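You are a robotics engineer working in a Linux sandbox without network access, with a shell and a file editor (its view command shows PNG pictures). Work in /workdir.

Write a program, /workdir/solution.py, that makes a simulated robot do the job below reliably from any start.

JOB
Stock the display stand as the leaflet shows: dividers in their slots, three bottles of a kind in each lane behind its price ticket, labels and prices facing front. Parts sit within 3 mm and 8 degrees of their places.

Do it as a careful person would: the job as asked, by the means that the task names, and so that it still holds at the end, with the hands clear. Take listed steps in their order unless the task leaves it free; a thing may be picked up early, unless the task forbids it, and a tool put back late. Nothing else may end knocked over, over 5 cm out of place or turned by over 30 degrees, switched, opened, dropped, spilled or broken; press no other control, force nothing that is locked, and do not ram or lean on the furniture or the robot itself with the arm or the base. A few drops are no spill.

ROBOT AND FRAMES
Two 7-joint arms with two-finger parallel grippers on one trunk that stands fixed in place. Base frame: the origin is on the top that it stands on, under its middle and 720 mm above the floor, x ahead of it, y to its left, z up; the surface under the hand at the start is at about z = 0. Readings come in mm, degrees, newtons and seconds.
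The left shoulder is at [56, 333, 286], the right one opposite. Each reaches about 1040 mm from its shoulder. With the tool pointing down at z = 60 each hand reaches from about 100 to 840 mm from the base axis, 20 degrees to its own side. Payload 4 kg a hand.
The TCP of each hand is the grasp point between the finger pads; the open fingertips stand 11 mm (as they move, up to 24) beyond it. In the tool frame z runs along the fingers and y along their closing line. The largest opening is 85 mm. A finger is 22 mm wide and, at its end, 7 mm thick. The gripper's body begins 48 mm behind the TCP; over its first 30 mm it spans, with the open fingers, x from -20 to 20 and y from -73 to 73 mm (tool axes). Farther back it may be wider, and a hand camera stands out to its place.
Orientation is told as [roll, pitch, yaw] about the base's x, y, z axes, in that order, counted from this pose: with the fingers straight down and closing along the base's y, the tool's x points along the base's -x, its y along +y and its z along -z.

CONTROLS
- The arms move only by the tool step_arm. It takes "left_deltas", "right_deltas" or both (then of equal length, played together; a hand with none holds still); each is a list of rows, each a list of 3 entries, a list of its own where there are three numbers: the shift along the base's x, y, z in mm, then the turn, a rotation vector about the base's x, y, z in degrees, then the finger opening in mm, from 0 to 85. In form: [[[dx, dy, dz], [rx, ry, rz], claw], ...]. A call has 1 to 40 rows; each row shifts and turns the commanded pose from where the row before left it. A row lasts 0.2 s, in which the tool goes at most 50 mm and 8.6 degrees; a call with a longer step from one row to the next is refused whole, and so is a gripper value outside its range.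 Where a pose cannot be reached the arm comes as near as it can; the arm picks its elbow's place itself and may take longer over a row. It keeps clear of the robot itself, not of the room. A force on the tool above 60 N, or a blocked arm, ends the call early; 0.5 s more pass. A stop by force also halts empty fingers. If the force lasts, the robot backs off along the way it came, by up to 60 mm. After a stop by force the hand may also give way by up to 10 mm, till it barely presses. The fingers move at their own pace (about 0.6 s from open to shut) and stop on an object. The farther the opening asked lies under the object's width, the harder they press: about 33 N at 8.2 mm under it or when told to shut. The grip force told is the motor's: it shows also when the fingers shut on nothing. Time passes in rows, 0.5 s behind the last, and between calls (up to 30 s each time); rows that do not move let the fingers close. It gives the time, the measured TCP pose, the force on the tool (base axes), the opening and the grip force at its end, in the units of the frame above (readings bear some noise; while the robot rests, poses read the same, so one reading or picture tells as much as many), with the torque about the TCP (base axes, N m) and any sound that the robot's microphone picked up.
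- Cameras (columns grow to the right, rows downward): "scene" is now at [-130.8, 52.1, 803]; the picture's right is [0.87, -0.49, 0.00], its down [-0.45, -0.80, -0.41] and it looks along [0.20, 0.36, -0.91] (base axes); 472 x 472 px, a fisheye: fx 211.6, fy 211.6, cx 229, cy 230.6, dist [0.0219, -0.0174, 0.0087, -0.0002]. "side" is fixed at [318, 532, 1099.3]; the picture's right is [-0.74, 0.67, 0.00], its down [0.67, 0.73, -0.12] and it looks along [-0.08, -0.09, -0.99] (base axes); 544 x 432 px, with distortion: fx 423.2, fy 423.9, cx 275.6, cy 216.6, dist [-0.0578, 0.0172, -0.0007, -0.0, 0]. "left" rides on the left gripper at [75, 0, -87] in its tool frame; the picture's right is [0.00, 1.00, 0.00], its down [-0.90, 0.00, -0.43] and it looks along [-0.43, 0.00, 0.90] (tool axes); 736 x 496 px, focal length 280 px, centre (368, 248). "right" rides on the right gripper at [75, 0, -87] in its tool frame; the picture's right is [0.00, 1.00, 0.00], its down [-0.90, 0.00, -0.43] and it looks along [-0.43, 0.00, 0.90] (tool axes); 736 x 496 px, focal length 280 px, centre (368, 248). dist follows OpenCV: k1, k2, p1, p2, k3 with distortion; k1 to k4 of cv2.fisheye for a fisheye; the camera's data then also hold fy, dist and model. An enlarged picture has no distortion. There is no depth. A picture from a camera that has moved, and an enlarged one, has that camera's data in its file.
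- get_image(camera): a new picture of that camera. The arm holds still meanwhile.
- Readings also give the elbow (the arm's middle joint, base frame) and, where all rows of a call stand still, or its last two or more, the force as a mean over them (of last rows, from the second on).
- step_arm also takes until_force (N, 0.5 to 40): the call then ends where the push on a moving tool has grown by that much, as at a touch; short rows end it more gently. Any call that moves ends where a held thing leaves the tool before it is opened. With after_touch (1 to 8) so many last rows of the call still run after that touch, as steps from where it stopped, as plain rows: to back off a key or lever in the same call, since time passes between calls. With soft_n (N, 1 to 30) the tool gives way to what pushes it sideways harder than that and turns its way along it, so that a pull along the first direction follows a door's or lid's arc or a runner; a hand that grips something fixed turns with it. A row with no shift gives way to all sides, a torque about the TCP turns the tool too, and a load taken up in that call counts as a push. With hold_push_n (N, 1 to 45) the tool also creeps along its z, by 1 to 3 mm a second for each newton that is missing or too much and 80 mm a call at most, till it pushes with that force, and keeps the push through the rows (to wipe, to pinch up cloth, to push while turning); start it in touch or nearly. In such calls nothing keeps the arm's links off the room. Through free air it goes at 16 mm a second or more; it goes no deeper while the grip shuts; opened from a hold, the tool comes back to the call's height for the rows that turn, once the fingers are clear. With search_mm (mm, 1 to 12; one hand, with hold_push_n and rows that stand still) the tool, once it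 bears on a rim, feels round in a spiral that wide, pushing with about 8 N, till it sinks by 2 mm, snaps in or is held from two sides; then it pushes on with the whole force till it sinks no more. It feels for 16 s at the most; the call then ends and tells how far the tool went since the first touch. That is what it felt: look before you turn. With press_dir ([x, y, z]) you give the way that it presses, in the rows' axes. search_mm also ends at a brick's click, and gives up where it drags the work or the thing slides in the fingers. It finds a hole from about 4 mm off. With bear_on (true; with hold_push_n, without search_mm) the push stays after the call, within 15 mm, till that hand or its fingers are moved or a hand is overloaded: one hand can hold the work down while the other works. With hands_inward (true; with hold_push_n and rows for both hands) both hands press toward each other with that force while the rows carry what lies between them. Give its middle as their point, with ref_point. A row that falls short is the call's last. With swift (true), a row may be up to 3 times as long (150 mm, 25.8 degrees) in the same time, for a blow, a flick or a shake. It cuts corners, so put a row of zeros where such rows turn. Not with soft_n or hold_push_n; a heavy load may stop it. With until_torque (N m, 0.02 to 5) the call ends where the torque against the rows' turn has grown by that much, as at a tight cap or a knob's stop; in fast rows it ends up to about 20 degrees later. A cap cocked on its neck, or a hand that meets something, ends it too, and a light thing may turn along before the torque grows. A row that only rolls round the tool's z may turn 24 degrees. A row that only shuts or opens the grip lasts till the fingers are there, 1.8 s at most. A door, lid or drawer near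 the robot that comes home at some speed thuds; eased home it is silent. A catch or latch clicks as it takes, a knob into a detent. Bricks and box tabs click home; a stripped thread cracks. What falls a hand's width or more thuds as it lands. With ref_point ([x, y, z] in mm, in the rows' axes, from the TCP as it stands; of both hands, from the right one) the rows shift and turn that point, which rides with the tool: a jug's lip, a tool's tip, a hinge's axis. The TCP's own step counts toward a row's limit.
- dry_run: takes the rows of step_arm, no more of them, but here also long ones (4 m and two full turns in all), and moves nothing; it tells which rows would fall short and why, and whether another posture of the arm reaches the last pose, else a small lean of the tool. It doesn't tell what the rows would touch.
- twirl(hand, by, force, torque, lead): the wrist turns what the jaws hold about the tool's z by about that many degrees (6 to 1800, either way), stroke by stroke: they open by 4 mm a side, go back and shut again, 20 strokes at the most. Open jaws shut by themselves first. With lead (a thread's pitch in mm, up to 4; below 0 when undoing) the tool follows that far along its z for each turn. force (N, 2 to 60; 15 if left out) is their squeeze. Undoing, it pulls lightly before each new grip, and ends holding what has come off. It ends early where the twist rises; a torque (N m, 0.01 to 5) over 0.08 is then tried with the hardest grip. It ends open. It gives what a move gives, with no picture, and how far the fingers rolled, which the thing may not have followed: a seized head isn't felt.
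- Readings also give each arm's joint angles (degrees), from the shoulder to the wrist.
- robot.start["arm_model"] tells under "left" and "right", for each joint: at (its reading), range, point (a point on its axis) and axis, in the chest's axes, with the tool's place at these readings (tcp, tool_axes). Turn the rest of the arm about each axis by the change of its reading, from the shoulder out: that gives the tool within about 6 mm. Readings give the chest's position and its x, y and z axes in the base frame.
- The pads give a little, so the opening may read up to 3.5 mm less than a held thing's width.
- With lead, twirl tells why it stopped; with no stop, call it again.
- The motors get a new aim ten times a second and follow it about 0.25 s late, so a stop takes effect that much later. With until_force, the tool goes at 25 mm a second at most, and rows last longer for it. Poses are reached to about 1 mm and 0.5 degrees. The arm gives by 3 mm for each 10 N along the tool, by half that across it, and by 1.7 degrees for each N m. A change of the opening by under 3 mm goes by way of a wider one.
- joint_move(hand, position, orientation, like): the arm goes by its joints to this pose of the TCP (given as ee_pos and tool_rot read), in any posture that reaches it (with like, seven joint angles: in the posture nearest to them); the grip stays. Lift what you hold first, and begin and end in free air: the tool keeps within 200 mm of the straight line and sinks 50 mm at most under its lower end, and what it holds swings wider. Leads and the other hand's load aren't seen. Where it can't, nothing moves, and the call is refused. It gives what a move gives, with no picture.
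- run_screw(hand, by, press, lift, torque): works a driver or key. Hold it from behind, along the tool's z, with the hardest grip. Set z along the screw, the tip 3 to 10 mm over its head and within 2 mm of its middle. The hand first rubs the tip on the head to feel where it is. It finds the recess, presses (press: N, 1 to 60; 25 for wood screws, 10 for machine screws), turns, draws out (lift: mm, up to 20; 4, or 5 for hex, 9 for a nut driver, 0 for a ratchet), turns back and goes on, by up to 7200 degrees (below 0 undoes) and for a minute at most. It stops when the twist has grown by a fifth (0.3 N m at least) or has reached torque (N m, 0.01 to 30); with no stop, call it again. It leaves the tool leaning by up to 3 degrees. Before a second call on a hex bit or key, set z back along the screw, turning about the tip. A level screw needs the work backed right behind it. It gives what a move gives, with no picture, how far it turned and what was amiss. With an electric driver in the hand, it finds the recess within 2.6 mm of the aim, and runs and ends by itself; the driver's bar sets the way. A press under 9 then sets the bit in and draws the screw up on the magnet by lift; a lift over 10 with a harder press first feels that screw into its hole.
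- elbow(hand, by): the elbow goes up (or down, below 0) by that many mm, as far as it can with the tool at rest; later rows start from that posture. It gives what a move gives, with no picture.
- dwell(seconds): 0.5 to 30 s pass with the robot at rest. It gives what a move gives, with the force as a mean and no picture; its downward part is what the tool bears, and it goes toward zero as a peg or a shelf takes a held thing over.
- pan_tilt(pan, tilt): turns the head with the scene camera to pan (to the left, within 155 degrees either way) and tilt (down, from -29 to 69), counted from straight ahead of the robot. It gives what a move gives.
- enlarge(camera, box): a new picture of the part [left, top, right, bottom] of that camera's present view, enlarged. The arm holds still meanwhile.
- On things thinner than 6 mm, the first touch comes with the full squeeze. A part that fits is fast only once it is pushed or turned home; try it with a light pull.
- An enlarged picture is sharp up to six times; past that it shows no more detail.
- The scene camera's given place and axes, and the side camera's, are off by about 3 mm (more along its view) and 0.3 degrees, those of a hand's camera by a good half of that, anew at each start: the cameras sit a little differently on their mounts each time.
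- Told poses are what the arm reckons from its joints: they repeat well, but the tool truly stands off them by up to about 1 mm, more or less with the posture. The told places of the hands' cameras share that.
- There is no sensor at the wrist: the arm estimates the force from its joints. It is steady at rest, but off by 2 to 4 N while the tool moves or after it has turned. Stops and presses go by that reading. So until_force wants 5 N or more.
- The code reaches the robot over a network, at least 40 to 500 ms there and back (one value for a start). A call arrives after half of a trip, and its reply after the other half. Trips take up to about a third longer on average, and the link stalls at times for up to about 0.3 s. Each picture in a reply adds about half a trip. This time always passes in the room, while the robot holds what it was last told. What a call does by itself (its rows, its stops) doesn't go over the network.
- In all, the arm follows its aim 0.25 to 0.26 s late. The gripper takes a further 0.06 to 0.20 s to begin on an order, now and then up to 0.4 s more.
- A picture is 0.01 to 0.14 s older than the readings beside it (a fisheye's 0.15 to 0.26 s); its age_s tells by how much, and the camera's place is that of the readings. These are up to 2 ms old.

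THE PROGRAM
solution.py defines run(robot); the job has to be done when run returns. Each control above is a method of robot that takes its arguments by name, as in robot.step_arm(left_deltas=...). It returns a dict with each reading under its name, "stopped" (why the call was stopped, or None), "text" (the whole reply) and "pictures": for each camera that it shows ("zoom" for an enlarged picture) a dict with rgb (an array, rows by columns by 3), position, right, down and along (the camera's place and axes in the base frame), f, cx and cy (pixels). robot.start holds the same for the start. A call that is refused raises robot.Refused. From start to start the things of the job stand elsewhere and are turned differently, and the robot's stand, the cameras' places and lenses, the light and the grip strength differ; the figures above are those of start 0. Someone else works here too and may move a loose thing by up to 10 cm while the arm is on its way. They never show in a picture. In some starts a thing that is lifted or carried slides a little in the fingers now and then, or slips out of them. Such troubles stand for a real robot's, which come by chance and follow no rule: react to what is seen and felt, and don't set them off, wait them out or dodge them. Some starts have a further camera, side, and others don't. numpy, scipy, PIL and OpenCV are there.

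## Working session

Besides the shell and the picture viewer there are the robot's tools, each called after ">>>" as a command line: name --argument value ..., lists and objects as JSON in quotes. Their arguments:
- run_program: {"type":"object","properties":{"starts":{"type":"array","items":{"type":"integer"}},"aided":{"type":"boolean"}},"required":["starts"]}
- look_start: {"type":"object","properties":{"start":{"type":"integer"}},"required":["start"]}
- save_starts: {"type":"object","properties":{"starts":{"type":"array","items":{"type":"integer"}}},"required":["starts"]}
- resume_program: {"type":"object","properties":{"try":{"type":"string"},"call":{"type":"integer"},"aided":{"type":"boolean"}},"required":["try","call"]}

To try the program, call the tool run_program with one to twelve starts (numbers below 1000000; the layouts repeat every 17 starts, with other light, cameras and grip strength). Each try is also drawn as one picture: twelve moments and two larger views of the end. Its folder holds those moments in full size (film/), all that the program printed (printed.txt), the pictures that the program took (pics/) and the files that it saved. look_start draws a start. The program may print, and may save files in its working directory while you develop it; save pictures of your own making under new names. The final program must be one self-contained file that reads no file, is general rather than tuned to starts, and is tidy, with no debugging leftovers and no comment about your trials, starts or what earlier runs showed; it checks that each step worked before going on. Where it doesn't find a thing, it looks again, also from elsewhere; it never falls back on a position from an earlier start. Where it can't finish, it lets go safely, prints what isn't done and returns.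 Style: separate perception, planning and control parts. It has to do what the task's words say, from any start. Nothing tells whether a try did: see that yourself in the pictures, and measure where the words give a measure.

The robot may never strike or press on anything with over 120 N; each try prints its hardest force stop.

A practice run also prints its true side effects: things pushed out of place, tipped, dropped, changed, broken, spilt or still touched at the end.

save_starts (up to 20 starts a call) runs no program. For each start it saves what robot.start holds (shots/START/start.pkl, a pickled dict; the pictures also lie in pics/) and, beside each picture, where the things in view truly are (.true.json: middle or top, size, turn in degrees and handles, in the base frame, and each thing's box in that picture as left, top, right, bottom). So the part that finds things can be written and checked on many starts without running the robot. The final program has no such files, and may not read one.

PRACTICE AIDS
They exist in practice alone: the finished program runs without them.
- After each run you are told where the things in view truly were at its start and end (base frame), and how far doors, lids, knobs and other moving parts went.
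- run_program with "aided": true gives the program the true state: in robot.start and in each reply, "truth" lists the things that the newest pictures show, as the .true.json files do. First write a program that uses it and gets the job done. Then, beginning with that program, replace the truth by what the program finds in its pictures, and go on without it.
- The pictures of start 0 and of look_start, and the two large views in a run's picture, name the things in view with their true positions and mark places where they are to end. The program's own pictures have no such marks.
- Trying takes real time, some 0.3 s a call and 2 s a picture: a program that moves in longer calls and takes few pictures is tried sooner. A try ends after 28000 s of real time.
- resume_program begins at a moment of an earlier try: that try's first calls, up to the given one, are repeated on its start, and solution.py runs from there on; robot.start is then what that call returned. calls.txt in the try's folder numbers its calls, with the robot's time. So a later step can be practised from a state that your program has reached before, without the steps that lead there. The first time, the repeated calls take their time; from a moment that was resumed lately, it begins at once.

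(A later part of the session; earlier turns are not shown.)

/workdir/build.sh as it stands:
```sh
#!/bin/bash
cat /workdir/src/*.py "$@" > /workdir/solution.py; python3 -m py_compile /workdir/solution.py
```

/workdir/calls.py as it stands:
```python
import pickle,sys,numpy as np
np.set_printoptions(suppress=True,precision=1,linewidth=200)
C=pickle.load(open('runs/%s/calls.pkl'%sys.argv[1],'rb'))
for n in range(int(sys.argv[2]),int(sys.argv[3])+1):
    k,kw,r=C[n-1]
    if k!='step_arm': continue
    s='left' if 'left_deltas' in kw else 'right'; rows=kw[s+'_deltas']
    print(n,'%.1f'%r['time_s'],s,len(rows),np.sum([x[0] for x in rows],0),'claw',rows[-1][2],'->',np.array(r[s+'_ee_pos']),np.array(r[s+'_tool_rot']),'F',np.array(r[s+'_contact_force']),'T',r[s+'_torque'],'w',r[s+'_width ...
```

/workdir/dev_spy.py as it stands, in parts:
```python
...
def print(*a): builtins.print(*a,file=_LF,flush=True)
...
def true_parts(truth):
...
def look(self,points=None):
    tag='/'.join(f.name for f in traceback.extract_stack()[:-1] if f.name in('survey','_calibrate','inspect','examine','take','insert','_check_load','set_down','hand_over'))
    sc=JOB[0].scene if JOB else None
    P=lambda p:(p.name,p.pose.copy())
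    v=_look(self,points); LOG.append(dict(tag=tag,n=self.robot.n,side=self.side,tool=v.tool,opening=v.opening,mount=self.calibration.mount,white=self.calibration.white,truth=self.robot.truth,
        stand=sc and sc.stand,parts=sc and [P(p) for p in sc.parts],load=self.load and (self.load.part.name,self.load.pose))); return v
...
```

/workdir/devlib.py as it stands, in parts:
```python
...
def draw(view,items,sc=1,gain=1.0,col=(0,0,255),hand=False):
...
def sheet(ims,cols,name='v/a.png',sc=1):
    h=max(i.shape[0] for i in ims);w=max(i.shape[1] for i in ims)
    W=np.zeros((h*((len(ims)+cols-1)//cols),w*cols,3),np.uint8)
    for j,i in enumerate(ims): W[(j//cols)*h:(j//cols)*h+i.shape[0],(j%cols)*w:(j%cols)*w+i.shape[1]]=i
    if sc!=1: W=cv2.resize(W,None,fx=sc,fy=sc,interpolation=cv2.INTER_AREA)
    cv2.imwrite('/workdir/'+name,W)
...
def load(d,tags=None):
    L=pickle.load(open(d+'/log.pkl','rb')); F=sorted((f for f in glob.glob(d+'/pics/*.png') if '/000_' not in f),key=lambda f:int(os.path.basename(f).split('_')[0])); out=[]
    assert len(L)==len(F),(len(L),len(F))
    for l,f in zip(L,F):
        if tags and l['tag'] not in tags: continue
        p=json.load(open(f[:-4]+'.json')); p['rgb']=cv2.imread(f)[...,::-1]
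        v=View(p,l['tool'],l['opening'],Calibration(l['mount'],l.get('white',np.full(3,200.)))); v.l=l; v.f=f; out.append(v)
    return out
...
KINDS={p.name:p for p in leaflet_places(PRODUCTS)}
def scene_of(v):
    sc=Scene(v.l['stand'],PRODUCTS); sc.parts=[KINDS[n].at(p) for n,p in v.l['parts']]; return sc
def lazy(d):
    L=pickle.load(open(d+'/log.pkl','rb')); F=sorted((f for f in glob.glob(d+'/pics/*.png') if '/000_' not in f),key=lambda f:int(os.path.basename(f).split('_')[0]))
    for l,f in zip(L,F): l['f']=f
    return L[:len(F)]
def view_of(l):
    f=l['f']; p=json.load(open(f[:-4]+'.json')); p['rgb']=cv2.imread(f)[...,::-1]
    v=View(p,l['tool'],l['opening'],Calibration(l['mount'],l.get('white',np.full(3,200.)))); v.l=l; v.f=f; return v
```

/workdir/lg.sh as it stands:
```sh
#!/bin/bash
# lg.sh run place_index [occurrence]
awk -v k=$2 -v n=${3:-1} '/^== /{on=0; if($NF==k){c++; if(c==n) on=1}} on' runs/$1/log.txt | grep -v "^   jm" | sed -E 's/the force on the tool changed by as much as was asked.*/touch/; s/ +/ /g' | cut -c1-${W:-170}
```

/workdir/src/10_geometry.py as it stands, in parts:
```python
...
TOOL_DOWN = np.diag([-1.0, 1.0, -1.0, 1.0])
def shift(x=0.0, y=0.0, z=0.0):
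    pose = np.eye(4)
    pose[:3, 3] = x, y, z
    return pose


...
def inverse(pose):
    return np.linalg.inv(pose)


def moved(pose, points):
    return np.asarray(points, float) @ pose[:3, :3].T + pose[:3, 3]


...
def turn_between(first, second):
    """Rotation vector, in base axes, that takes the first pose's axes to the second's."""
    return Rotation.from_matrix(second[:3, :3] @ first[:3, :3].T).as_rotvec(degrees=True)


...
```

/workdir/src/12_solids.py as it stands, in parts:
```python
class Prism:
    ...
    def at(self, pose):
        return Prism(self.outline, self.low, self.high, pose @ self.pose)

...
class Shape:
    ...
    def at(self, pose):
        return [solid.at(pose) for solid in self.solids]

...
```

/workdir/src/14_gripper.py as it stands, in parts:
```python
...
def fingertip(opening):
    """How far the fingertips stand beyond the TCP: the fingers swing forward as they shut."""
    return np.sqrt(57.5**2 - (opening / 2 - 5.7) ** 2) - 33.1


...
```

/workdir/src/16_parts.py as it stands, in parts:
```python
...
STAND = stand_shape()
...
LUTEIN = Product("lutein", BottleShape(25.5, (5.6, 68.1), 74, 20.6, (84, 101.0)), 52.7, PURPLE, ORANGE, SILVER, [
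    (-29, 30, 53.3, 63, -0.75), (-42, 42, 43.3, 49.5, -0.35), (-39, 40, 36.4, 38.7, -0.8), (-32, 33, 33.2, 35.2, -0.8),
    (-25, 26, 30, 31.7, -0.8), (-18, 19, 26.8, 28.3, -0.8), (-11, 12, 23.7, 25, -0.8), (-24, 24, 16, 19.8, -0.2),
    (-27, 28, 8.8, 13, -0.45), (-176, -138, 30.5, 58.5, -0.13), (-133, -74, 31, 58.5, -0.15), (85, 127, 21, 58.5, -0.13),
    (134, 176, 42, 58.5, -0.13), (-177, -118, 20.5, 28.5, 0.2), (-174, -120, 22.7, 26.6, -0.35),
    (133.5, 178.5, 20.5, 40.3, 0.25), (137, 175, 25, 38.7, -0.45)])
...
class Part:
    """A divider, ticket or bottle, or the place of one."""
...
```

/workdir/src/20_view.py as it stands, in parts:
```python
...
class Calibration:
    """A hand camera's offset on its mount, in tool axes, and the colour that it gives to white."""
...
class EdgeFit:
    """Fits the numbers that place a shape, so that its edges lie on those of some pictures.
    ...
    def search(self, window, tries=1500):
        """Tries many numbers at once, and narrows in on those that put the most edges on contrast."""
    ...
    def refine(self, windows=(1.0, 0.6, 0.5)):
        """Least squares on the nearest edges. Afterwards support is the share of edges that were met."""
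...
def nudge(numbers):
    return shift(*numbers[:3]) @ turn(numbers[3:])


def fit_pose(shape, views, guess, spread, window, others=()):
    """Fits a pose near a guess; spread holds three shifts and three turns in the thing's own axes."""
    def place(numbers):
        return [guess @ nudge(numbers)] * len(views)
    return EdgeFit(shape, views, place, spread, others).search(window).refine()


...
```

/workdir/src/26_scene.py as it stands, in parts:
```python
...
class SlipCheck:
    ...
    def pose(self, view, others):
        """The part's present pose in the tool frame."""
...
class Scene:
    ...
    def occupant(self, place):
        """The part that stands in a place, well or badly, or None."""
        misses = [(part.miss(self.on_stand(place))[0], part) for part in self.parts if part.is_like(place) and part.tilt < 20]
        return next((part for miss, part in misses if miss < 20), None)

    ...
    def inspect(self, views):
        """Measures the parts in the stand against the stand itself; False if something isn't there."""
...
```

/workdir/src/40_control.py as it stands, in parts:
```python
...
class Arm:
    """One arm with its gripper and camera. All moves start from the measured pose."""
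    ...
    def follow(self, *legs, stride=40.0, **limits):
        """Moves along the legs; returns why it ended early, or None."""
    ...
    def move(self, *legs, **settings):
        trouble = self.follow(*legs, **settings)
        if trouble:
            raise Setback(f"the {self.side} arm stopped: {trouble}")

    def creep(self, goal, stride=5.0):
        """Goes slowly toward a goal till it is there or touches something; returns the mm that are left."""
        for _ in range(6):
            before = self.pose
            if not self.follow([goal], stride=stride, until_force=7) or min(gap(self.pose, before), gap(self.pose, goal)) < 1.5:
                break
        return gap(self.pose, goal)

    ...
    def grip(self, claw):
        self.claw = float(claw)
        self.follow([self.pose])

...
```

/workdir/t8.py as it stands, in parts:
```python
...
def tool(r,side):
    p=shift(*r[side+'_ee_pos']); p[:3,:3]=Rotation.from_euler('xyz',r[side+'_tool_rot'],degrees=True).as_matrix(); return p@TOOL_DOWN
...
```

```bash
cd /workdir && cat > t22.py <<'EOF'
exec(open('devlib.py').read())
import re
R=[]
for d in sys.argv[1:]:
    L=lazy(d); I=[l for l in L if l['tag'].endswith('inspect')]; C=pickle.load(open(d+'/calls.pkl','rb'))
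    rel=[]
    for line in open(d+'/log.txt'):
        if line.startswith('=='): k=int(line.split()[-1])
        m=re.match(r'   release \[(\d+) .*?\] \[(.*?)\] \[(.*)\]',line)
        if m and k>=7: rel.append((int(m[1]),k,np.array(m[2].split(),float),m[3]))
    for j in range(0,len(I)-2,3):
        new=[r for r in rel if r[0]<I[j]['n']]; rel=rel[len(new):]
        if not new: continue
        V=[view_of(l) for l in I[j:j+3]]; sc=scene_of(V[0]); sc.inspect(V)
        for n,k,off,F in new:
            p=sc.occupant(sc.places[k])
            if not p: continue
            l=[l for l in L if l['n']<n][-1]; v=view_of(l); part=KINDS[l['load'][0]]
            l0=[l for l in L if l['n']<n and l['tag']=='take'][-1]; held=l0['load'][1]
            r=C[n-1][2]; s=l['side']; P=shift(*r[s+'_ee_pos']); P[:3,:3]=Rotation.from_euler('xyz',r[s+'_tool_rot'],degrees=True).as_matrix(); P=P@TOOL_DOWN
            st=[l for l in L if l['n']>n][0]['stand']
            bel=moved(inverse(st),part.at(P@held).middle)-sc.places[k].middle
            e=moved(inverse(sc.stand),p.middle)-sc.places[k].middle
            Rt=(inverse(P)@st)[:3,:3]
            print(d[14:],k,s[0],'believed',bel.round(1),'seen',e.round(1),'diff(tool)',(Rt@(e-bel)).round(1),'F',F,'toolx',(Rt[0]).round(1)[:2]); R.append(np.r_[bel,e,Rt@(e-bel)])
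R=np.array(R); R=R[abs(R[:,:3]).max(1)<2]; print(R.mean(0),R.std(0))
EOF
python3 t22.py runs/011_start0 runs/011_start4 runs/011_start7 runs/011_start13 runs/011_start1 | sed -E 's/ +/ /g'
```

```text
0 7 l believed [0.3 0.1 0.3] seen [ 1.2 -0.6 0.1] diff(tool) [-0.8 -0.7 0.1] F 1.3, 0.0, 0.4 toolx [-1. -0.]
0 8 l believed [ 0.7 0.6 -0.4] seen [ 0. -0. 0.1] diff(tool) [ 0.7 -0.7 -0.5] F 0.1, 0.9, 1.0 toolx [-1. 0.]
0 9 l believed [0.4 0.6 1.2] seen [ 0.4 -1.4 -0.3] diff(tool) [ 0. -2. 1.5] F -0.5, 1.0, -0.2 toolx [-1. -0.]
0 10 l believed [-0.6 0.1 0.4] seen [-0.6 0.3 0.2] diff(tool) [-0.2 0.1 0.2] F -1.6, -1.8, -1.3 toolx [-0.5 -0.9]
0 11 l believed [-0.4 -1.3 0.1] seen [ 0.4 -0.7 -0. ] diff(tool) [ 0.9 0.4 -0.1] F 0.2, -0.6, -1.0 toolx [0.5 0.8]
0 12 l believed [-1. 0.3 0.3] seen [-0.5 0.9 -0.1] diff(tool) [0.8 0.4 0.2] F 2.0, 0.5, 1.6 toolx [0.2 1. ]
0 9 l believed [0. 1.5 0.9] seen [ 0.4 1.2 -0.1] diff(tool) [0.2 0.5 1. ] F 0.1, 0.5, 1.7 toolx [0.5 0.8]
0 7 l believed [-0. 0. 0.3] seen [ 0.2 -1.3 0.1] diff(tool) [ 1.2 -0.5 0.2] F -0.3, -0.7, 3.7 toolx [-0.3 -1. ]
0 7 l believed [-0.2 0.3 0.4] seen [-0.5 -0.8 -0.1] diff(tool) [-0.9 -0.5 0.5] F 0.1, 0.7, 3.0 toolx [-0.3 1. ]
0 7 l believed [0.7 0.5 1.1] seen [ 2.2 -0.5 0.2] diff(tool) [-1.6 0.8 0.9] F 0.4, -0.4, 2.5 toolx [-0.5 0.9]
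0 13 l believed [-0. 0. 0.9] seen [ 0.1 -0.7 0.4] diff(tool) [-0.5 -0.3 0.6] F -0.3, -0.2, -0.7 toolx [-0.5 0.8]
0 14 l believed [-0.3 -0.1 -0.3] seen [-0.4 -0.1 0.4] diff(tool) [-0.2 -0.1 -0.7] F -0.5, 0.0, 1.9 toolx [-0. 1.]
0 15 l believed [-0.9 -0.8 0.4] seen [-1.2 -1.5 -0.1] diff(tool) [-0.5 -0.2 0.7] F -0.7, 0.0, 3.4 toolx [-0. 1.]
0 7 l believed [0.1 0.4 1. ] seen [ 1.5 -1. 0.3] diff(tool) [ 0.6 -1.9 0.6] F -2.8, -0.6, 4.4 toolx [-0.5 -0.9]
0 9 l believed [-0.9 0.7 0.2] seen [-0.9 -0.2 0.1] diff(tool) [-0.6 0.5 0.2] F 0.0, 0.7, 3.7 toolx [0.7 0.7]
4 7 l believed [-0.3 0.6 0.2] seen [-0.4 0.2 -0. ] diff(tool) [0.4 0. 0.3] F -1.3, 0.1, 4.1 toolx [-0.3 -1. ]
4 8 l believed [-0.2 -0.3 -0.8] seen [-0.2 0.1 -0.2] diff(tool) [-0.3 -0.2 -0.6] F -1.0, -0.5, -0.2 toolx [ 0.7 -0.7]
4 9 l believed [ 0.4 1.2 -0.1] seen [0.5 1.3 0. ] diff(tool) [-0.1 -0. -0.2] F -0.9, -0.2, 2.6 toolx [-0.3 -1. ]
4 10 l believed [-0.6 0.5 0. ] seen [-1.4 1.1 -0. ] diff(tool) [-0.8 0.7 0. ] F -0.3, 1.0, 2.3 toolx [ 0.3 -1. ]
4 11 l believed [-0.1 0.1 -0.6] seen [-1.3 -0.9 0.2] diff(tool) [ 1. 1.1 -0.8] F 1.3, 0.5, 1.2 toolx [-0. -1.]
4 12 l believed [-0.1 0.5 -0.4] seen [-0.2 0.9 0.3] diff(tool) [-0.3 -0.2 -0.7] F -0.5, 0.4, -0.7 toolx [ 0.5 -0.9]
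4 9 l believed [-0.7 -5.4 3.6] seen [ -2.2 -11.2 -0.1] diff(tool) [5.4 0. 4.6] F -0.1, 0.3, 1.1 toolx [-0.3 -1. ]
4 9 r believed [-0.2 -0.1 0.6] seen [ 0.8 -0.4 0.1] diff(tool) [0. 1. 0.4] F 0.2, -0.7, 0.7 toolx [0.3 1. ]
4 12 l believed [ 0.4 0.2 -0.6] seen [-0.7 0.4 0.5] diff(tool) [ 0.1 1.1 -1.1] F -0.5, 1.5, -0.3 toolx [-0.3 -1. ]
7 7 l believed [-0.2 0.7 0.1] seen [ 0.6 0.2 -0.2] diff(tool) [-0.7 -0.5 0.3] F 1.0, 0.3, 0.8 toolx [-1. -0.]
7 8 l believed [ 0.1 0.3 -0.7] seen [ 0.1 0.7 -0.1] diff(tool) [-0. 0.4 -0.5] F 0.6, -1.0, -2.5 toolx [-1. -0.]
7 9 l believed [-0. -0.5 -0.3] seen [-1.1 -1.3 -0.1] diff(tool) [ 1.1 -0.9 -0.2] F 2.2, -0.5, 1.2 toolx [-1. -0.]
7 10 l believed [0.2 0.1 0.3] seen [ 1.3 -0.5 -0.2] diff(tool) [-0.1 -1.3 0.5] F 0.1, -0.5, 1.9 toolx [-0.5 -0.9]
7 11 l believed [-0. -0.8 0.2] seen [-0.4 -1.1 -0. ] diff(tool) [-0.3 -0.3 0.2] F 0.7, -0.8, 0.0 toolx [-0. 1.]
7 12 l believed [-0.1 -0.2 -0.3] seen [-0.4 0.2 -0.3] diff(tool) [ 0.3 -0.5 0. ] F 1.1, -1.2, 0.8 toolx [0.5 0.9]
7 7 l believed [0. 0.4 1. ] seen [-0. 0.2 -0.2] diff(tool) [-0.2 -0.2 1.2] F -3.9, 1.0, 2.0 toolx [-0.5 0.9]
7 8 l believed [ 0.7 -0.1 -0.1] seen [ 0.7 0.2 -0.2] diff(tool) [ 0.3 -0.1 0.1] F -2.5, -1.0, 3.5 toolx [0.5 0.9]
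7 7 l believed [-0.5 0.5 0.6] seen [-0.9 -0. -0.2] diff(tool) [-0.7 0.1 0.8] F 1.9, 0.9, 2.9 toolx [0.7 0.7]
7 7 l believed [-0.2 0.3 0.6] seen [-1.2 1.2 -0.4] diff(tool) [-1.3 0.1 1. ] F -1.6, -0.2, 3.8 toolx [ 0.7 -0.7]
7 8 l believed [-0.5 -0.6 -0. ] seen [-0.4 -1.6 -0. ] diff(tool) [-0.8 0.5 0. ] F 1.8, 1.2, -1.9 toolx [0.5 0.9]
7 13 l believed [0. 0.2 0.6] seen [ 0.1 -0. -0.1] diff(tool) [ 0.2 -0.2 0.7] F -0.9, 1.4, 2.4 toolx [-0.5 -0.9]
7 14 l believed [-0.3 0.4 0.4] seen [ 0.2 0.3 -0.4] diff(tool) [0.1 0.5 0.8] F -0.6, -1.5, -1.5 toolx [0. 1.]
13 7 l believed [ 0.5 -0. 0.2] seen [0.3 0.7 0.1] diff(tool) [-0.5 -0.5 0.2] F 0.3, 0.0, -0.1 toolx [ 0.8 -0.5]
13 8 l believed [ 0.5 0.2 -0.3] seen [ 1.3 -1. 0.4] diff(tool) [-0.5 -1.3 -0.7] F -1.4, 1.6, 4.1 toolx [-1. -0.3]
13 9 l believed [ 1. 0.1 -0.1] seen [ 2.6 -0.4 -0. ] diff(tool) [-0.9 -1.5 -0.1] F 0.3, 1.9, 4.3 toolx [-0.7 -0.7]
13 9 l believed [ 0.5 -0.3 0.8] seen [ 2.2 -0.5 0.1] diff(tool) [-1.3 -1. 0.8] F 0.0, -0.4, 1.1 toolx [-0.9 -0.5]
13 10 r believed [-0.3 0.5 0.9] seen [-1.8 -0. -0. ] diff(tool) [-1.2 -1. 1. ] F -0.4, -0.1, 3.3 toolx [0.5 0.9]
13 11 r believed [-0.2 0.3 -0.3] seen [-0.8 -0. -0. ] diff(tool) [ 0.1 -0.7 -0.2] F 0.9, 0.2, 1.3 toolx [-0.5 0.8]
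13 12 r believed [ 0.7 -0.4 0.2] seen [0.7 0.2 0. ] diff(tool) [-0.4 -0.4 0.3] F -0.4, -0.1, 1.9 toolx [ 0.7 -0.7]
13 13 l believed [-0.5 -0.5 -0.3] seen [ 1.6 -0.1 -0.1] diff(tool) [-1.1 -1.8 0.4] F -1.2, -0.5, -0.4 toolx [-0.3 -0.8]
13 14 l believed [ 0.4 0.6 -0.6] seen [ 1.8 0.2 -0.2] diff(tool) [-0.3 -1.3 -0.3] F -0.4, 0.3, 2.3 toolx [-0.5 -0.9]
13 15 l believed [-0.3 0.9 0.8] seen [-1.7 1.9 -0.1] diff(tool) [ 1.3 -1.4 0.3] F -1.6, -0.2, 2.3 toolx [0. 0.9]
13 12 l believed [0.6 0.8 0.7] seen [-2.9 1.4 -0. ] diff(tool) [2.1 2.9 0.7] F -0.6, 0.5, 0.3 toolx [-0.7 -0.7]
13 15 l believed [-0.2 -0.1 0.1] seen [ 0.7 -0.7 -0.1] diff(tool) [-0.2 -1.1 0.2] F -1.0, 2.3, 2.3 toolx [-0.7 -0.7]
13 12 r believed [-0.1 1.1 1.4] seen [-1.9 3.2 0.1] diff(tool) [-2.7 -0.2 1.4] F -0.3, 0.8, 0.9 toolx [ 0.7 -0.7]
1 7 r believed [-0.1 -0.8 0.5] seen [-0.2 -0.5 -0.2] diff(tool) [0.1 0.3 0.6] F 0.5, -0.1, -1.8 toolx [-1. 0.]
1 8 r believed [0.2 0.4 0.3] seen [ 0.5 4.2 -0.1] diff(tool) [-0.3 3.8 0.4] F -0.6, 0.6, 0.9 toolx [-1. 0.]
1 9 r believed [-0.7 0.4 0.4] seen [-0.7 1.4 0.2] diff(tool) [-0. 1. 0.1] F 1.6, 0.0, 0.5 toolx [-1. -0.]
1 8 r believed [ 1. -1.2 -0.4] seen [ 0.9 -1.3 0. ] diff(tool) [ 0.1 -0.2 -0.4] F 0.1, 0.2, 0.9 toolx [-1. 0.]
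[-0. 0.16 0.22 0.01 0.06 -0.01 -0.17 -0.14 0.23] [0.46 0.56 0.52 1.1 1.09 0.21 0.8 1.03 0.57]
```

```bash
cd /workdir && cat > t23.py <<'EOF'
exec(open('devlib.py').read())
import re
R=[]
for d in sys.argv[1:]:
    L=lazy(d); I=[l for l in L if l['tag'].endswith('inspect')]; C=pickle.load(open(d+'/calls.pkl','rb'))
    rel=[]
    for line in open(d+'/log.txt'):
        if line.startswith('=='): k=int(line.split()[-1])
        m=re.match(r'   release \[(\d+) .*?\] \[(.*?)\] \[(.*)\]',line)
        if m and k>=7: rel.append((int(m[1]),k))
    for j in range(0,len(I)-2,3):
        new=[r for r in rel if r[0]<I[j]['n']]; rel=rel[len(new):]
        if not new: continue
        V=[view_of(l) for l in I[j:j+3]]; sc=scene_of(V[0]); sc.inspect(V)
        for n,k in new:
            p=sc.occupant(sc.places[k])
            if not p: continue
            ls=[l for l in L if l['n']<n][-2:]; l=ls[-1]; part=KINDS[l['load'][0]]
            l0=[l for l in L if l['n']<n and l['tag']=='take'][-1]; held=l0['load'][1]
            r=C[n-1][2]; s=l['side']; P=shift(*r[s+'_ee_pos']); P[:3,:3]=Rotation.from_euler('xyz',r[s+'_tool_rot'],degrees=True).as_matrix(); P=P@TOOL_DOWN
            st=[l for l in L if l['n']>n][0]['stand']
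            bel=moved(inverse(st),part.at(P@held).middle)-sc.places[k].middle
            e=moved(inverse(sc.stand),p.middle)-sc.places[k].middle
            if abs(bel).max()<2: R.append(dict(d=d,k=k,ls=ls,l0=l0,held=held,diff=(inverse(P)@st)[:3,:3]@(e-bel),n=n,e=e))
pickle.dump(R,open('placed.pkl','wb'))
EOF
python3 t23.py runs/011_start0 runs/011_start4 runs/011_start7 runs/011_start13 runs/011_start1
cat > t24.py <<'EOF'
exec(open('devlib.py').read())
R=pickle.load(open('placed.pkl','rb')); O=[]
for r in R:
    out=[]
    for l in r['ls']:
        v=view_of(l); part=KINDS[l['load'][0]]; pads=shift(z=fingertip(v.opening)-8)
        f=EdgeFit(part.shape,[v],lambda n:[v.tool@pads@nudge(n)@inverse(pads)@r['held']],(1,1,5,.1,.1,.01)).search(16,4000).refine()
        out.append(np.r_[f.numbers[:3],f.support])
    O.append(np.r_[r['diff'],out[0],out[1]]); print(r['d'][14:],r['k'],l['side'][0],r['diff'].round(1),out[0].round(1),out[1].round(1))
O=np.array(O); print(O.std(0)); print((O[:,:3]-O[:,3:6]).std(0),(O[:,:3]-O[:,7:10]).std(0),(O[:,:3]-(O[:,7:10]+O[:,3:6])/2).std(0))
EOF
python3 t24.py | sed -E 's/ +/ /g'
```

```text
0 7 l [-0.8 -0.7 0.1] [-0.6 -0.7 -1. 0.8] [-0.5 -0.1 -0.2 0.8]
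0 8 l [ 0.7 -0.7 -0.5] [ 0.6 -0.6 0.3 0.8] [ 0.5 -0.8 0.3 0.7]
0 9 l [ 0. -2. 1.5] [ 0.5 -0.6 -0.9 0.7] [0.2 0.1 0.2 0.7]
0 10 l [-0.2 0.1 0.2] [-0.1 -0.4 -0.5 0.9] [-0.1 -0.6 -0.3 0.9]
0 11 l [ 0.9 0.4 -0.1] [ 0.6 0.5 -0.4 0.7] [0. 0.2 0.7 0.7]
0 12 l [0.8 0.4 0.2] [0.2 0.3 0.2 0.8] [0.1 0.2 0.2 0.7]
0 9 l [0.2 0.5 1. ] [-0.2 0.2 0.6 0.8] [0.4 0.1 0.5 0.7]
0 7 l [ 1.2 -0.5 0.2] [ 1.4 -0.5 -0.7 0.9] [ 1.4 -0.5 -0.4 0.8]
0 7 l [-0.9 -0.5 0.5] [-0.7 -0.1 -0.7 0.8] [-0.7 -0.1 -0.7 0.8]
0 7 l [-1.6 0.8 0.9] [-0.7 0.3 -0.2 0.8] [-0.5 0.5 -0.1 0.9]
0 13 l [-0.5 -0.3 0.6] [0. 0.1 0.2 0.9] [-0. -0. -0.1 0.7]
0 14 l [-0.2 -0.1 -0.7] [ 0.5 0. -0.9 0.7] [ 0. 0.6 -0.1 0.6]
0 15 l [-0.5 -0.2 0.7] [ 0. 0.5 -0.9 0.8] [-0.5 0.8 -0.6 0.7]
0 7 l [ 0.6 -1.9 0.6] [ 0.7 -1.2 0.6 0.8] [ 0.5 -1. 0.3 0.8]
0 9 l [-0.6 0.5 0.2] [-0.5 0.6 0.2 0.8] [-0. -0.2 -0.7 0.7]
4 7 l [0.4 0. 0.3] [ 0.6 0.7 -0.7 0.8] [ 0.6 0.8 -0.8 0.8]
4 8 l [-0.3 -0.2 -0.6] [-0.4 0.1 0. 0.7] [-0.4 0.7 -0.4 0.7]
4 9 l [-0.1 -0. -0.2] [ 1.1 0.1 -2. 0.7] [-0.9 0.7 -1. 0.6]
4 10 l [-0.8 0.7 0. ] [-0.3 0.6 -1.2 0.8] [-0.2 0.4 -0.7 0.8]
4 11 l [ 1. 1.1 -0.8] [ 0.3 0.5 -0.7 0.7] [0.6 0.4 0. 0.6]
4 12 l [-0.3 -0.2 -0.7] [ 0.1 0.4 -0.7 0.6] [-0.4 0.4 -0.8 0.7]
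4 9 r [0. 1. 0.4] [-0.4 1. -0.2 0.8] [ 1.2 0.4 -0.5 0.9]
4 12 l [ 0.1 1.1 -1.1] [-0.1 0.7 0.2 0.6] [ 1.6 0.2 -1.8 0.6]
7 7 l [-0.7 -0.5 0.3] [-0.6 -0.9 -0.7 0.8] [-0.4 -0.5 -0.3 0.8]
7 8 l [-0. 0.4 -0.5] [ 0.3 -0.1 0.4 0.7] [ 0.1 -0.6 -0.1 0.7]
7 9 l [ 1.1 -0.9 -0.2] [ 0.8 -0.6 0.3 0.8] [ 0.6 -0.8 -0.2 0.8]
7 10 l [-0.1 -1.3 0.5] [ 0.3 -0.3 -0.1 0.9] [ 0.1 -0.2 -0.3 0.8]
7 11 l [-0.3 -0.3 0.2] [-1. -0.4 -0.6 0.8] [-0.8 -0.3 -0.5 0.7]
7 12 l [ 0.3 -0.5 0. ] [-0.4 0.3 -0.4 0.8] [ 0.1 -0. -0.4 0.7]
7 7 l [-0.2 -0.2 1.2] [ 0.3 -1. 0.1 0.9] [ 0.6 -0.7 0.1 0.9]
7 8 l [ 0.3 -0.1 0.1] [-0.5 -0.4 0.6 0.8] [-0. -0.1 0.6 0.8]
7 7 l [-0.7 0.1 0.8] [-0.2 0.2 0.2 0.9] [-0.2 0.2 -0.3 0.9]
7 7 l [-1.3 0.1 1. ] [-1.1 0.7 0.4 0.9] [-1.3 0.7 0.1 0.9]
7 8 l [-0.8 0.5 0. ] [-0.3 -0.4 0.4 0.8] [-0.1 -0.3 -0.4 0.8]
7 13 l [ 0.2 -0.2 0.7] [0.9 0.5 0.1 0.9] [ 0.5 0.1 -0.5 0.9]
7 14 l [0.1 0.5 0.8] [-0.4 -0.4 -0.1 0.8] [-0.7 -0.3 -0.3 0.7]
13 7 l [-0.5 -0.5 0.2] [ 0.1 -1.2 -0.3 0.9] [-0.3 -1.2 -0.5 0.9]
13 8 l [-0.5 -1.3 -0.7] [-0.9 -0.5 0.3 0.9] [-0.4 -0.9 0.7 0.8]
13 9 l [-0.9 -1.5 -0.1] [-1. -0.8 0.1 0.9] [ 0.5 -1.2 -1.8 0.8]
13 9 l [-1.3 -1. 0.8] [-0.1 -0.8 -0.3 0.8] [-0.3 -1.1 -0.3 0.8]
13 10 r [-1.2 -1. 1. ] [-1. -1.2 -0. 0.9] [-0.8 -0.8 0.3 0.8]
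13 11 r [ 0.1 -0.7 -0.2] [-0.1 -0.9 1. 0.9] [ 0.3 -0.9 0.1 0.8]
13 12 r [-0.4 -0.4 0.3] [-1. 0. 0.6 0.8] [-0.9 0.4 0.2 0.9]
13 13 l [-1.1 -1.8 0.4] [-0.7 -1.2 0. 1. ] [-0.4 -1.4 -0.5 0.9]
13 14 l [-0.3 -1.3 -0.3] [-0.9 -1.2 -0.2 0.8] [-0.6 -0.9 -0.7 0.8]
13 15 l [ 1.3 -1.4 0.3] [0.2 0.4 0.1 0.8] [-0.1 -0.4 0. 0.6]
13 12 l [2.1 2.9 0.7] [-0.3 -1. 0.1 0.9] [-0.1 -1.2 -0.5 0.8]
13 15 l [-0.2 -1.1 0.2] [ 0.4 -0.9 -0.1 0.8] [ 1.1 -1. -1.2 0.8]
13 12 r [-2.7 -0.2 1.4] [0.1 0.1 0.6 0.9] [-0.2 0. -0.1 0.8]
1 7 r [0.1 0.3 0.6] [ 0.3 -0.8 -0.5 0.8] [ 0.2 -1. -0. 0.8]
1 8 r [-0.3 3.8 0.4] [ 0. -0.4 1.4 0.9] [-0.2 -0.8 -0.1 0.8]
1 9 r [-0. 1. 0.1] [ 0. -1.2 -0.5 0.8] [ 0.5 -1.1 -0.6 0.8]
1 8 r [ 0.1 -0.2 -0.4] [ 0.2 -0.2 -0.6 0.7] [-0.2 -0.6 -0.3 0.7]
[0.8 1.03 0.57 0.58 0.62 0.6 0.08 0.59 0.62 0.51 0.09]
[0.7 1.02 0.77] [0.74 1.1 0.67] [0.67 1.05 0.65]
```

```bash
cd /workdir && ./lg.sh 011_start1 8; python3 calls.py 011_start1 372 384; sed -n '378,382p' runs/011_start1/calls.txt | cut -c1-100; ./lg.sh 011_start7 15 | head -50
```

```text
== [356 674s cpu53] lutein bottle 8
 can_take True right lutein bottle [222. 278. 51.] g4 w41 lean0 direct twist 9.8
 measure True lutein bottle 1 [-0.7 -0.3 -0.1] sup 0.81 terr [ 0.2 -1.1 -0.4] yaw -0 tilt 0/0
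 label -0.8 0.68
 measure True lutein bottle 1 [-0.4 -0.1 -0.1] sup 0.91 terr [-0.2 -1.2 -0.5] yaw -1 tilt 0/0
 in hand [ 0. -0.4 0.4 0.1 0. 0. ] sup 0.88 w 40.8 terr [-0.5 -0.6 -0.5] yaw -1 tilt 0/0
 in hand [-0.3 -0.2 1.7 -0.2 0.2 0. ] sup 0.77 w 40.8 terr [-0.3 -0.6 0.5] yaw -1 tilt 0/0
 label 0.4 0.27
 stand [ 0.4 -0.1 -0.1 0. -0. 0. ] sup 0.93 n514
 in hand [-1.1 -0.1 0.7 0.1 1.2 0. ] sup 0.84 w 40.8 terr [-0.1 -0.4 -0.2] yaw -1 tilt 0/0
 label -25.0 0.00
 stand [-0.4 0.2 0. -0. 0. 0. ] sup 0.96 n482
 release [377 707s cpu54] [0.45 0.45 0.34] [-0.6, 0.6, 0.9]
373 697.2 right 1 [-0.2  0.2  0. ] claw 0.0 -> [416.5  43.9 249. ] [  0.1   0.  -90.6] F [-4.1 -1.6 -0.3] T [-0.01, -0.5, -0.08] w 40.8 
374 702.0 right 20 [  0.   -0.5 -96.3] claw 0.0 -> [416.3  43.8 153. ] [ -0.4  -0.2 -90.6] F [-0.5  0.   0.2] T [0.07, -0.16, -0.03] w 40.8 
376 703.9 right 2 [ 0.4  0.  -9.2] claw 0.0 -> [416.4  44.1 143.8] [  0.    0.  -90.6] F [-0.8  0.7 -0.3] T [-0.02, -0.13, -0.04] w 40.8 
377 707.3 right 13 [  0.3  -0.3 -25.7] claw 0.0 -> [417.   43.8 119.1] [  0.1  -0.3 -91. ] F [-0.6  0.6  0.9] T [-0.12, -0.03, 0.02] w 40.8 
378 709.0 right 1 [0. 0. 0.] claw 49.0 -> [416.8  43.7 118. ] [  0.1  -0.3 -91. ] F [ 0.1  1.2 -1. ] T [-0.28, -0.1, -0.11] w 49.6 
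379 710.6 right 4 [-0.1  0.2 45. ] claw 49.0 -> [417.1  44.2 163.4] [  0.1  -0.2 -91. ] F [-0.4 -1.  -2.4] T [-0.04, -0.01, -0.12] w 49.6 
383 715.6 right 9 [-164.3  251.8    7.7] claw 85.0 -> [252.  296.4 170.4] [  0.   -0.2 -41.2] F [ 2.   0.4 -1.4] T [-0.02, 0.24, 0.11] w 85.2 
378 709.0 s step_arm
379 710.6 s step_arm
380 711.6 s dry_run
381 712.1 s dry_run
382 712.6 s dry_run
== [690 1292s cpu96] fish oil bottle 15
 can_take True left fish oil bottle [322. 540. 47.] g165 w39 lean15 direct twist 0.0
 measure True fish oil bottle 1 [-0.6 0.1 -0.4] sup 0.66 terr [-1.5 0.2 -0.3] yaw -0 tilt 0/0
 label -0.2 0.70
 measure True fish oil bottle 1 [0.7 0.7 0.1] sup 0.87 terr [-0.8 0.9 -0.2] yaw -1 tilt 0/0
 in hand [-0.5 -0.1 0.5 -0. -1.5 0. ] sup 0.67 w 40.0 terr [-0.4 0.5 -0.2] yaw -1 tilt 0/0
 in hand [-0.1 -0.1 -0.2 -0.2 0.2 0. ] sup 0.73 w 40.0 terr [-1.5 0.1 -0.7] yaw -0 tilt 0/1
 label 2.6 0.26
 SLID [ 2.96 0.18 -1.34] [-0.14 1.78 -0. ] terr [ 0.2 -0.1 -0.2] yaw -0 tilt 2/1
 stand [-1.1 -0.4 0. -0. -0. 0.2] sup 0.98 n113
 in hand [-0.5 -0.2 -0.5 -0.4 0.8 0. ] sup 0.67 w 40.0 terr [-0.8 -0.2 -0.8] yaw -1 tilt 2/1
 label 19.7 0.00
 SLID [ 3.37 0.51 -1.92] [-0.39 2.33 -0.01] terr [ 1.1 -0.5 0.1] yaw -1 tilt 1/1
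 stand [-0.4 -0.3 0. -0. 0. -0. ] sup 0.97 n27
 ! 713 ["stopped in row 9 (left hand): touch
 ! 714 ["stopped in row 3 (left hand): touch
 in hand [ 0.1 -0.2 -0.2 -0. -0.2 0. ] sup 0.59 w 40.0 terr [-0.1 0.1 -0.4] yaw -0 tilt 2/4
 label -180.0 0.00
 SLID [ 2.6 -0.11 -1.18] [ 0.02 1.36 -0. ] terr [1.6 0.1 0. ] yaw -0 tilt 1/4
 stand [-0.5 -0.2 0. -0. 0. -0. ] sup 1.00 n25
 ! 718 ["stopped in row 9 (left hand): touch
 ! 719 ["stopped in row 4 (left hand): touch
 in hand [ 0.2 -0.2 -0.3 -0.2 -0.2 0. ] sup 0.59 w 40.0 terr [-1. 0.5 0. ] yaw -1 tilt 2/3
 label -180.0 0.00
 SLID [ 2.69 0.24 -1.34] [-0.19 1.35 -0. ] terr [0.9 0.3 0.6] yaw -1 tilt 0/3
 stand [-0.4 0.1 -0. -0. 0. 0. ] sup 0.99 n24
 ! 723 ["stopped in row 7 (left hand): touch
 ! 724 ["stopped in row 3 (left hand): touch
Setback: the fish oil bottle does not go into its place
 in hand [-0.1 -0.2 -0.5 0.1 -1.9 0. ] sup 0.65 w 40.0 terr [ 0.5 0.2 -0.2] yaw -1 tilt 1/4
 ! 729 ["stopped in row 14 (left hand): touch
 ! 730 ["stopped in row 2 (left hand): touch
 release [730 1364s cpu98] [-0.41 0.18 1.09] [0.6, -0.8, 0.4]
survey [766 1444s cpu98]
INSPECT [775 1460s cpu100] True 0.0/0 0.0/0 0.0/0 0.0/0 0.0/0 0.0/0 0.0/0 1.7/79 1.6/0 1.3/0 1.5/75 1.5/0 0.7/2 0.2/1 0.5/2 - 
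 true 0.7/0 0.8/0 0.5/0 0.4/0 1.3/0 3.4/1 0.6/0 1.7/79 - 1.0/1 1.5/0 1.5/0 0.4/0 0.1/0 0.3/1 -
surveyed [775 1460s cpu109] []
```

```bash
cd /workdir && python3 - <<'EOF'
exec(open('devlib.py').read())
L=lazy('runs/011_start1'); l=[l for l in L if l['n']<377][-1]; l0=[l for l in L if l['n']<377 and l['tag']=='take'][-1]
open('dev_rel.py','w').write('''

def run(robot):
    np.set_printoptions(suppress=True,precision=1,linewidth=200)
    robot.start['arm_model']=%r
    arm=Arm(robot,'right'); arm.calibration=Calibration(np.array(%r),np.array(%r)); held=np.array(%r)
    part=Part(LUTEIN.bottle,LUTEIN,np.eye(4)); home=arm.pose.copy(); w=41; arm.claw=0
    def see():
        v=arm.look(); f=EdgeFit(part.shape,[v],lambda n:[home@nudge(n)@held],(2,2,.5,.1,.1,.01)).search(8).refine(); return f.numbers[:2]
    for k in range(36):
        a=see(); var=k%%3
        for c in ([w+8],[w+1,w+8],[w-4,w-1,w+2,w+8])[var]: arm.grip(c)
        b=see(); arm.follow([arm.pose@shift(z=-45)],stride=12); c=see(); print(var,a,b-a,c-b,arm.opening)
        arm.claw=w+12; tool=home@shift(*c); arm.move([tool@shift(z=-30)]); arm.creep(tool); arm.grip(0)
        arm.move([shift(z=25)@home],stride=8); arm.creep(shift(z=-1)@home,stride=2)
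    arm.grip(50)
'''%(pickle.load(open('shots/1/start.pkl','rb'))['arm_model'],l['mount'].tolist(),l['white'].tolist(),l0['load'][1].tolist()))
EOF
grep -c array\( dev_rel.py; ./build.sh dev_rel.py
```

```text
1
```

>>> resume_program --try "runs/011_start1" --call 377

```text
start 1: the program ran to its end; ended at 1339 s after 411 calls; force stops 0; side effects: none; picture: runs/012_start1/film.png
truly, at the start (base frame, mm): display stand middle [361.0, 45.0, 37.0], turned -91.0 degrees; lane divider middle [390.0, -130.0, 30.0], turned -71.0 degrees; lane divider middle [402.0, -164.0, 30.0], turned -71.0 degrees; lane divider middle [414.0, -198.0, 30.0], turned -71.0 degrees; lane divider middle [426.0, -232.0, 30.0], turned -71.0 degrees; price ticket middle [190.0, -219.0, 29.0], turned -63.0 degrees; price ticket middle [111.0, -62.0, 29.0], turned -63.0 degrees; price ticket middle [151.0, -140.0, 29.0], turned -63.0 degrees; sealed lutein bottle middle [221.0, 279.0, 51.0], turned -33.0 degrees; sealed iron bottle middle [125.0, 204.0, 57.0], turned -162.0 degrees; sealed fish oil bottle middle [200.0, 442.0, 47.0], turned -102.0 degrees; sealed fish oil bottle middle [323.0, 234.0, 47.0], turned -120.0 degrees; sealed lutein bottle middle [317.0, 347.0, 51.0], turned -24.0 degrees; sealed iron bottle middle [326.0, 460.0, 57.0], turned -101.0 degrees; sealed iron bottle middle [422.0, 234.0, 57.0], turned -45.0 degrees; sealed fish oil bottle middle [402.0, 322.0, 47.0], turned -170.0 degrees
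truly, at the end (base frame, mm): display stand middle [361.0, 45.0, 37.0], turned -91.0 degrees; lane divider middle [364.0, -57.0, 36.0], turned 89.0 degrees; lane divider middle [365.0, 11.0, 36.0], turned 89.0 degrees; lane divider middle [366.0, 79.0, 36.0], turned 89.0 degrees; lane divider middle [367.0, 147.0, 36.0], turned 89.0 degrees; price ticket middle [266.0, 114.0, 35.0], turned -91.0 degrees; price ticket middle [265.0, 47.0, 35.0], turned -91.0 degrees; price ticket middle [264.0, -22.0, 35.0], turned -91.0 degrees; sealed lutein bottle middle [418.0, 45.0, 65.0], turned -81.0 degrees; sealed iron bottle middle [419.0, 113.0, 71.0], turned -91.0 degrees; sealed fish oil bottle middle [200.0, 442.0, 47.0], turned -102.0 degrees; sealed fish oil bottle middle [323.0, 234.0, 47.0], turned -120.0 degrees; sealed lutein bottle middle [317.0, 347.0, 51.0], turned -24.0 degrees; sealed iron bottle middle [326.0, 460.0, 57.0], turned -101.0 degrees; sealed iron bottle middle [429.0, 242.0, 57.0], turned -47.0 degrees; sealed fish oil bottle middle [402.0, 322.0, 47.0], turned -170.0 degrees
0 [-0. -1.] [-0.2  4.4] [0.9 2.3] 49.6
1 [-0.4 -0.7] [0.3 0.5] [0.1 0.2] 49.2
2 [-0.  -1.6] [ 0.1 -0.8] [0.2 0.1] 48.8
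0 [-0.4 -0.5] [-0.1 -0. ] [-0.2 -0.3] 49.6
1 [ 0.9 -1.1] [-0.2  0.1] [ 0.1 -0.6] 48.8
2 [ 0.6 -2.2] [-0.2 -0.1] [0.2 0.4] 48.8
0 [ 0.1 -1.2] [0.3 1.5] [-0.1 -0.1] 49.6
1 [ 0.7 -0.9] [-0. -0.] [0.5 0.1] 49.2
2 [ 0.  -1.4] [ 0.3 -0.2] [ 0.4 -0.1] 49.6
0 [-0.1 -0.9] [ 0.1 -4.2] [ 1. -0.] 49.6
1 [-1.1 -1.1] [0.3 0.6] [0.1 0.2] 49.6
2 [ 0.2 -1.1] [-0.8 -0.1] [ 0.3 -0.1] 49.6
0 [ 0.9 -1.8] [-0.1  0.3] [0.1 0. ] 49.2
1 [-0.8 -0.6] [ 0.1 -1.1] [-0.2  0. ] 49.2
2 [ 0.1 -0.4] [ 0.1 -0.3] [-0.   0.1] 49.2
0 [-0.6 -1.3] [-0.2  0. ] [0.3 0.1] 49.6
1 [-0.4 -0.7] [-0.1  0.6] [ 0.  -0.1] 49.2
2 [-1.6 -1. ] [-0.3 -0.6] [0.  0.2] 49.2
0 [-0.9 -0.9] [-0.3  0. ] [ 0.1 -0.1] 49.6
1 [-0.2 -0.2] [-0.  -0.4] [ 0.2 -0. ] 49.2
2 [ 0.8 -0.9] [-0.6 -0.5] [0.3 0.4] 48.8
0 [-0.  -0.6] [-0.1 -0.1] [ 0.1 -0. ] 49.6
1 [-0.3 -1.1] [-0.1 -1. ] [0.  0.2] 49.2
2 [-0.4 -2. ] [-0.3 -0. ] [0.3 0.2] 49.2
0 [ 0.6 -0.1] [-0.6 -5. ] [ 0.8 -3. ] 49.6
1 [-0.9 -0.7] [-0.3 -1.2] [-0.1  0.1] 49.2
2 [ 0.3 -0.4] [-0.3  5.2] [1.2 0.8] 49.2
0 [-0.5 -0.9] [-0.7  4.3] [1.2 2.5] 49.6
1 [-0.9 -1. ] [-0.2 -0.1] [-0.1 -0. ] 49.2
2 [-1.3 -0.3] [0.5 0.2] [0.3 0.1] 49.6
0 [ 0.3 -1.1] [-0.2 -4.4] [ 0.4 -3. ] 49.2
1 [-0.4 -0.4] [-0.2 -1. ] [0.1 0.3] 49.6
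2 [-0.1 -1.1] [-0.7 -0.5] [0.2 0.2] 49.2
0 [ 0.8 -1. ] [0.4 0.2] [0.  0.1] 49.2
1 [ 0.3 -1. ] [-1.1 -1.3] [0.1 0.4] 49.2
2 [-0.2 -0.5] [ 0.2 -0. ] [-0.   0.1] 49.2
```

```bash
cd /workdir
cat > t25.py <<'EOF'
exec(open('devlib.py').read())
L=lazy('runs/011_start9'); V=[view_of(l) for l in L if 'calibrate' in l['tag'] and l['side']=='left'][:3]
st=V[0].l['stand']; S,P=true_parts(V[0].l['truth']); print((st-S)[:3,3],turn_between(S,st))
ims=[]
for v in V:
    f=fit_pose(STAND,[v],st,(3.5,3.5,3.5,.25,.25,.6),12); g=fit_pose(STAND,[v],f.pose,(1,1,1,.2,.2,.2),4); print(f.numbers,f.support,g.numbers,g.support,g.count)
    ims.append(draw(v,[(STAND,g.pose)]))
    f=fit_pose(STAND,[v],S,(3.5,3.5,3.5,.25,.25,.6),12); print('   from true',f.numbers,f.support)
sheet(ims,3,sc=.7)
EOF
python3 t25.py
```

```text
[ 7.32 -1.63  0.  ] [  -0.     -0.   -179.87]
[ 1.33 -0.6   3.82  0.25  0.   -0.04] 0.6660204447460207 [0.   0.01 0.04 0.11 0.   0.  ] 0.6754020198324096 1386.3725954408474
   from true [ 0.31  1.27  4.16 -0.29  0.02  0.09] 0.949833867276329
[ 4.16  1.83  4.74  0.13 -0.16 -0.03] 0.6932744057149618 [-0.01  0.02 -0.04  0.04 -0.03 -0.01] 0.6963667445181172 1446.7473550061732
   from true [-2.49 -0.86  5.07 -0.38  0.16  0.12] 0.9776937826716157
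[ 3.75 -6.9   5.45 -0.31 -0.27  0.04] 0.7270802611575121 [ 0.07 -0.05 -0.13 -0.09 -0.06  0.01] 0.720545240608783 1369.9560148741602
   from true [-2.16 -0.84  5.31 -0.18  0.18  0.15] 0.9651632539958332
```

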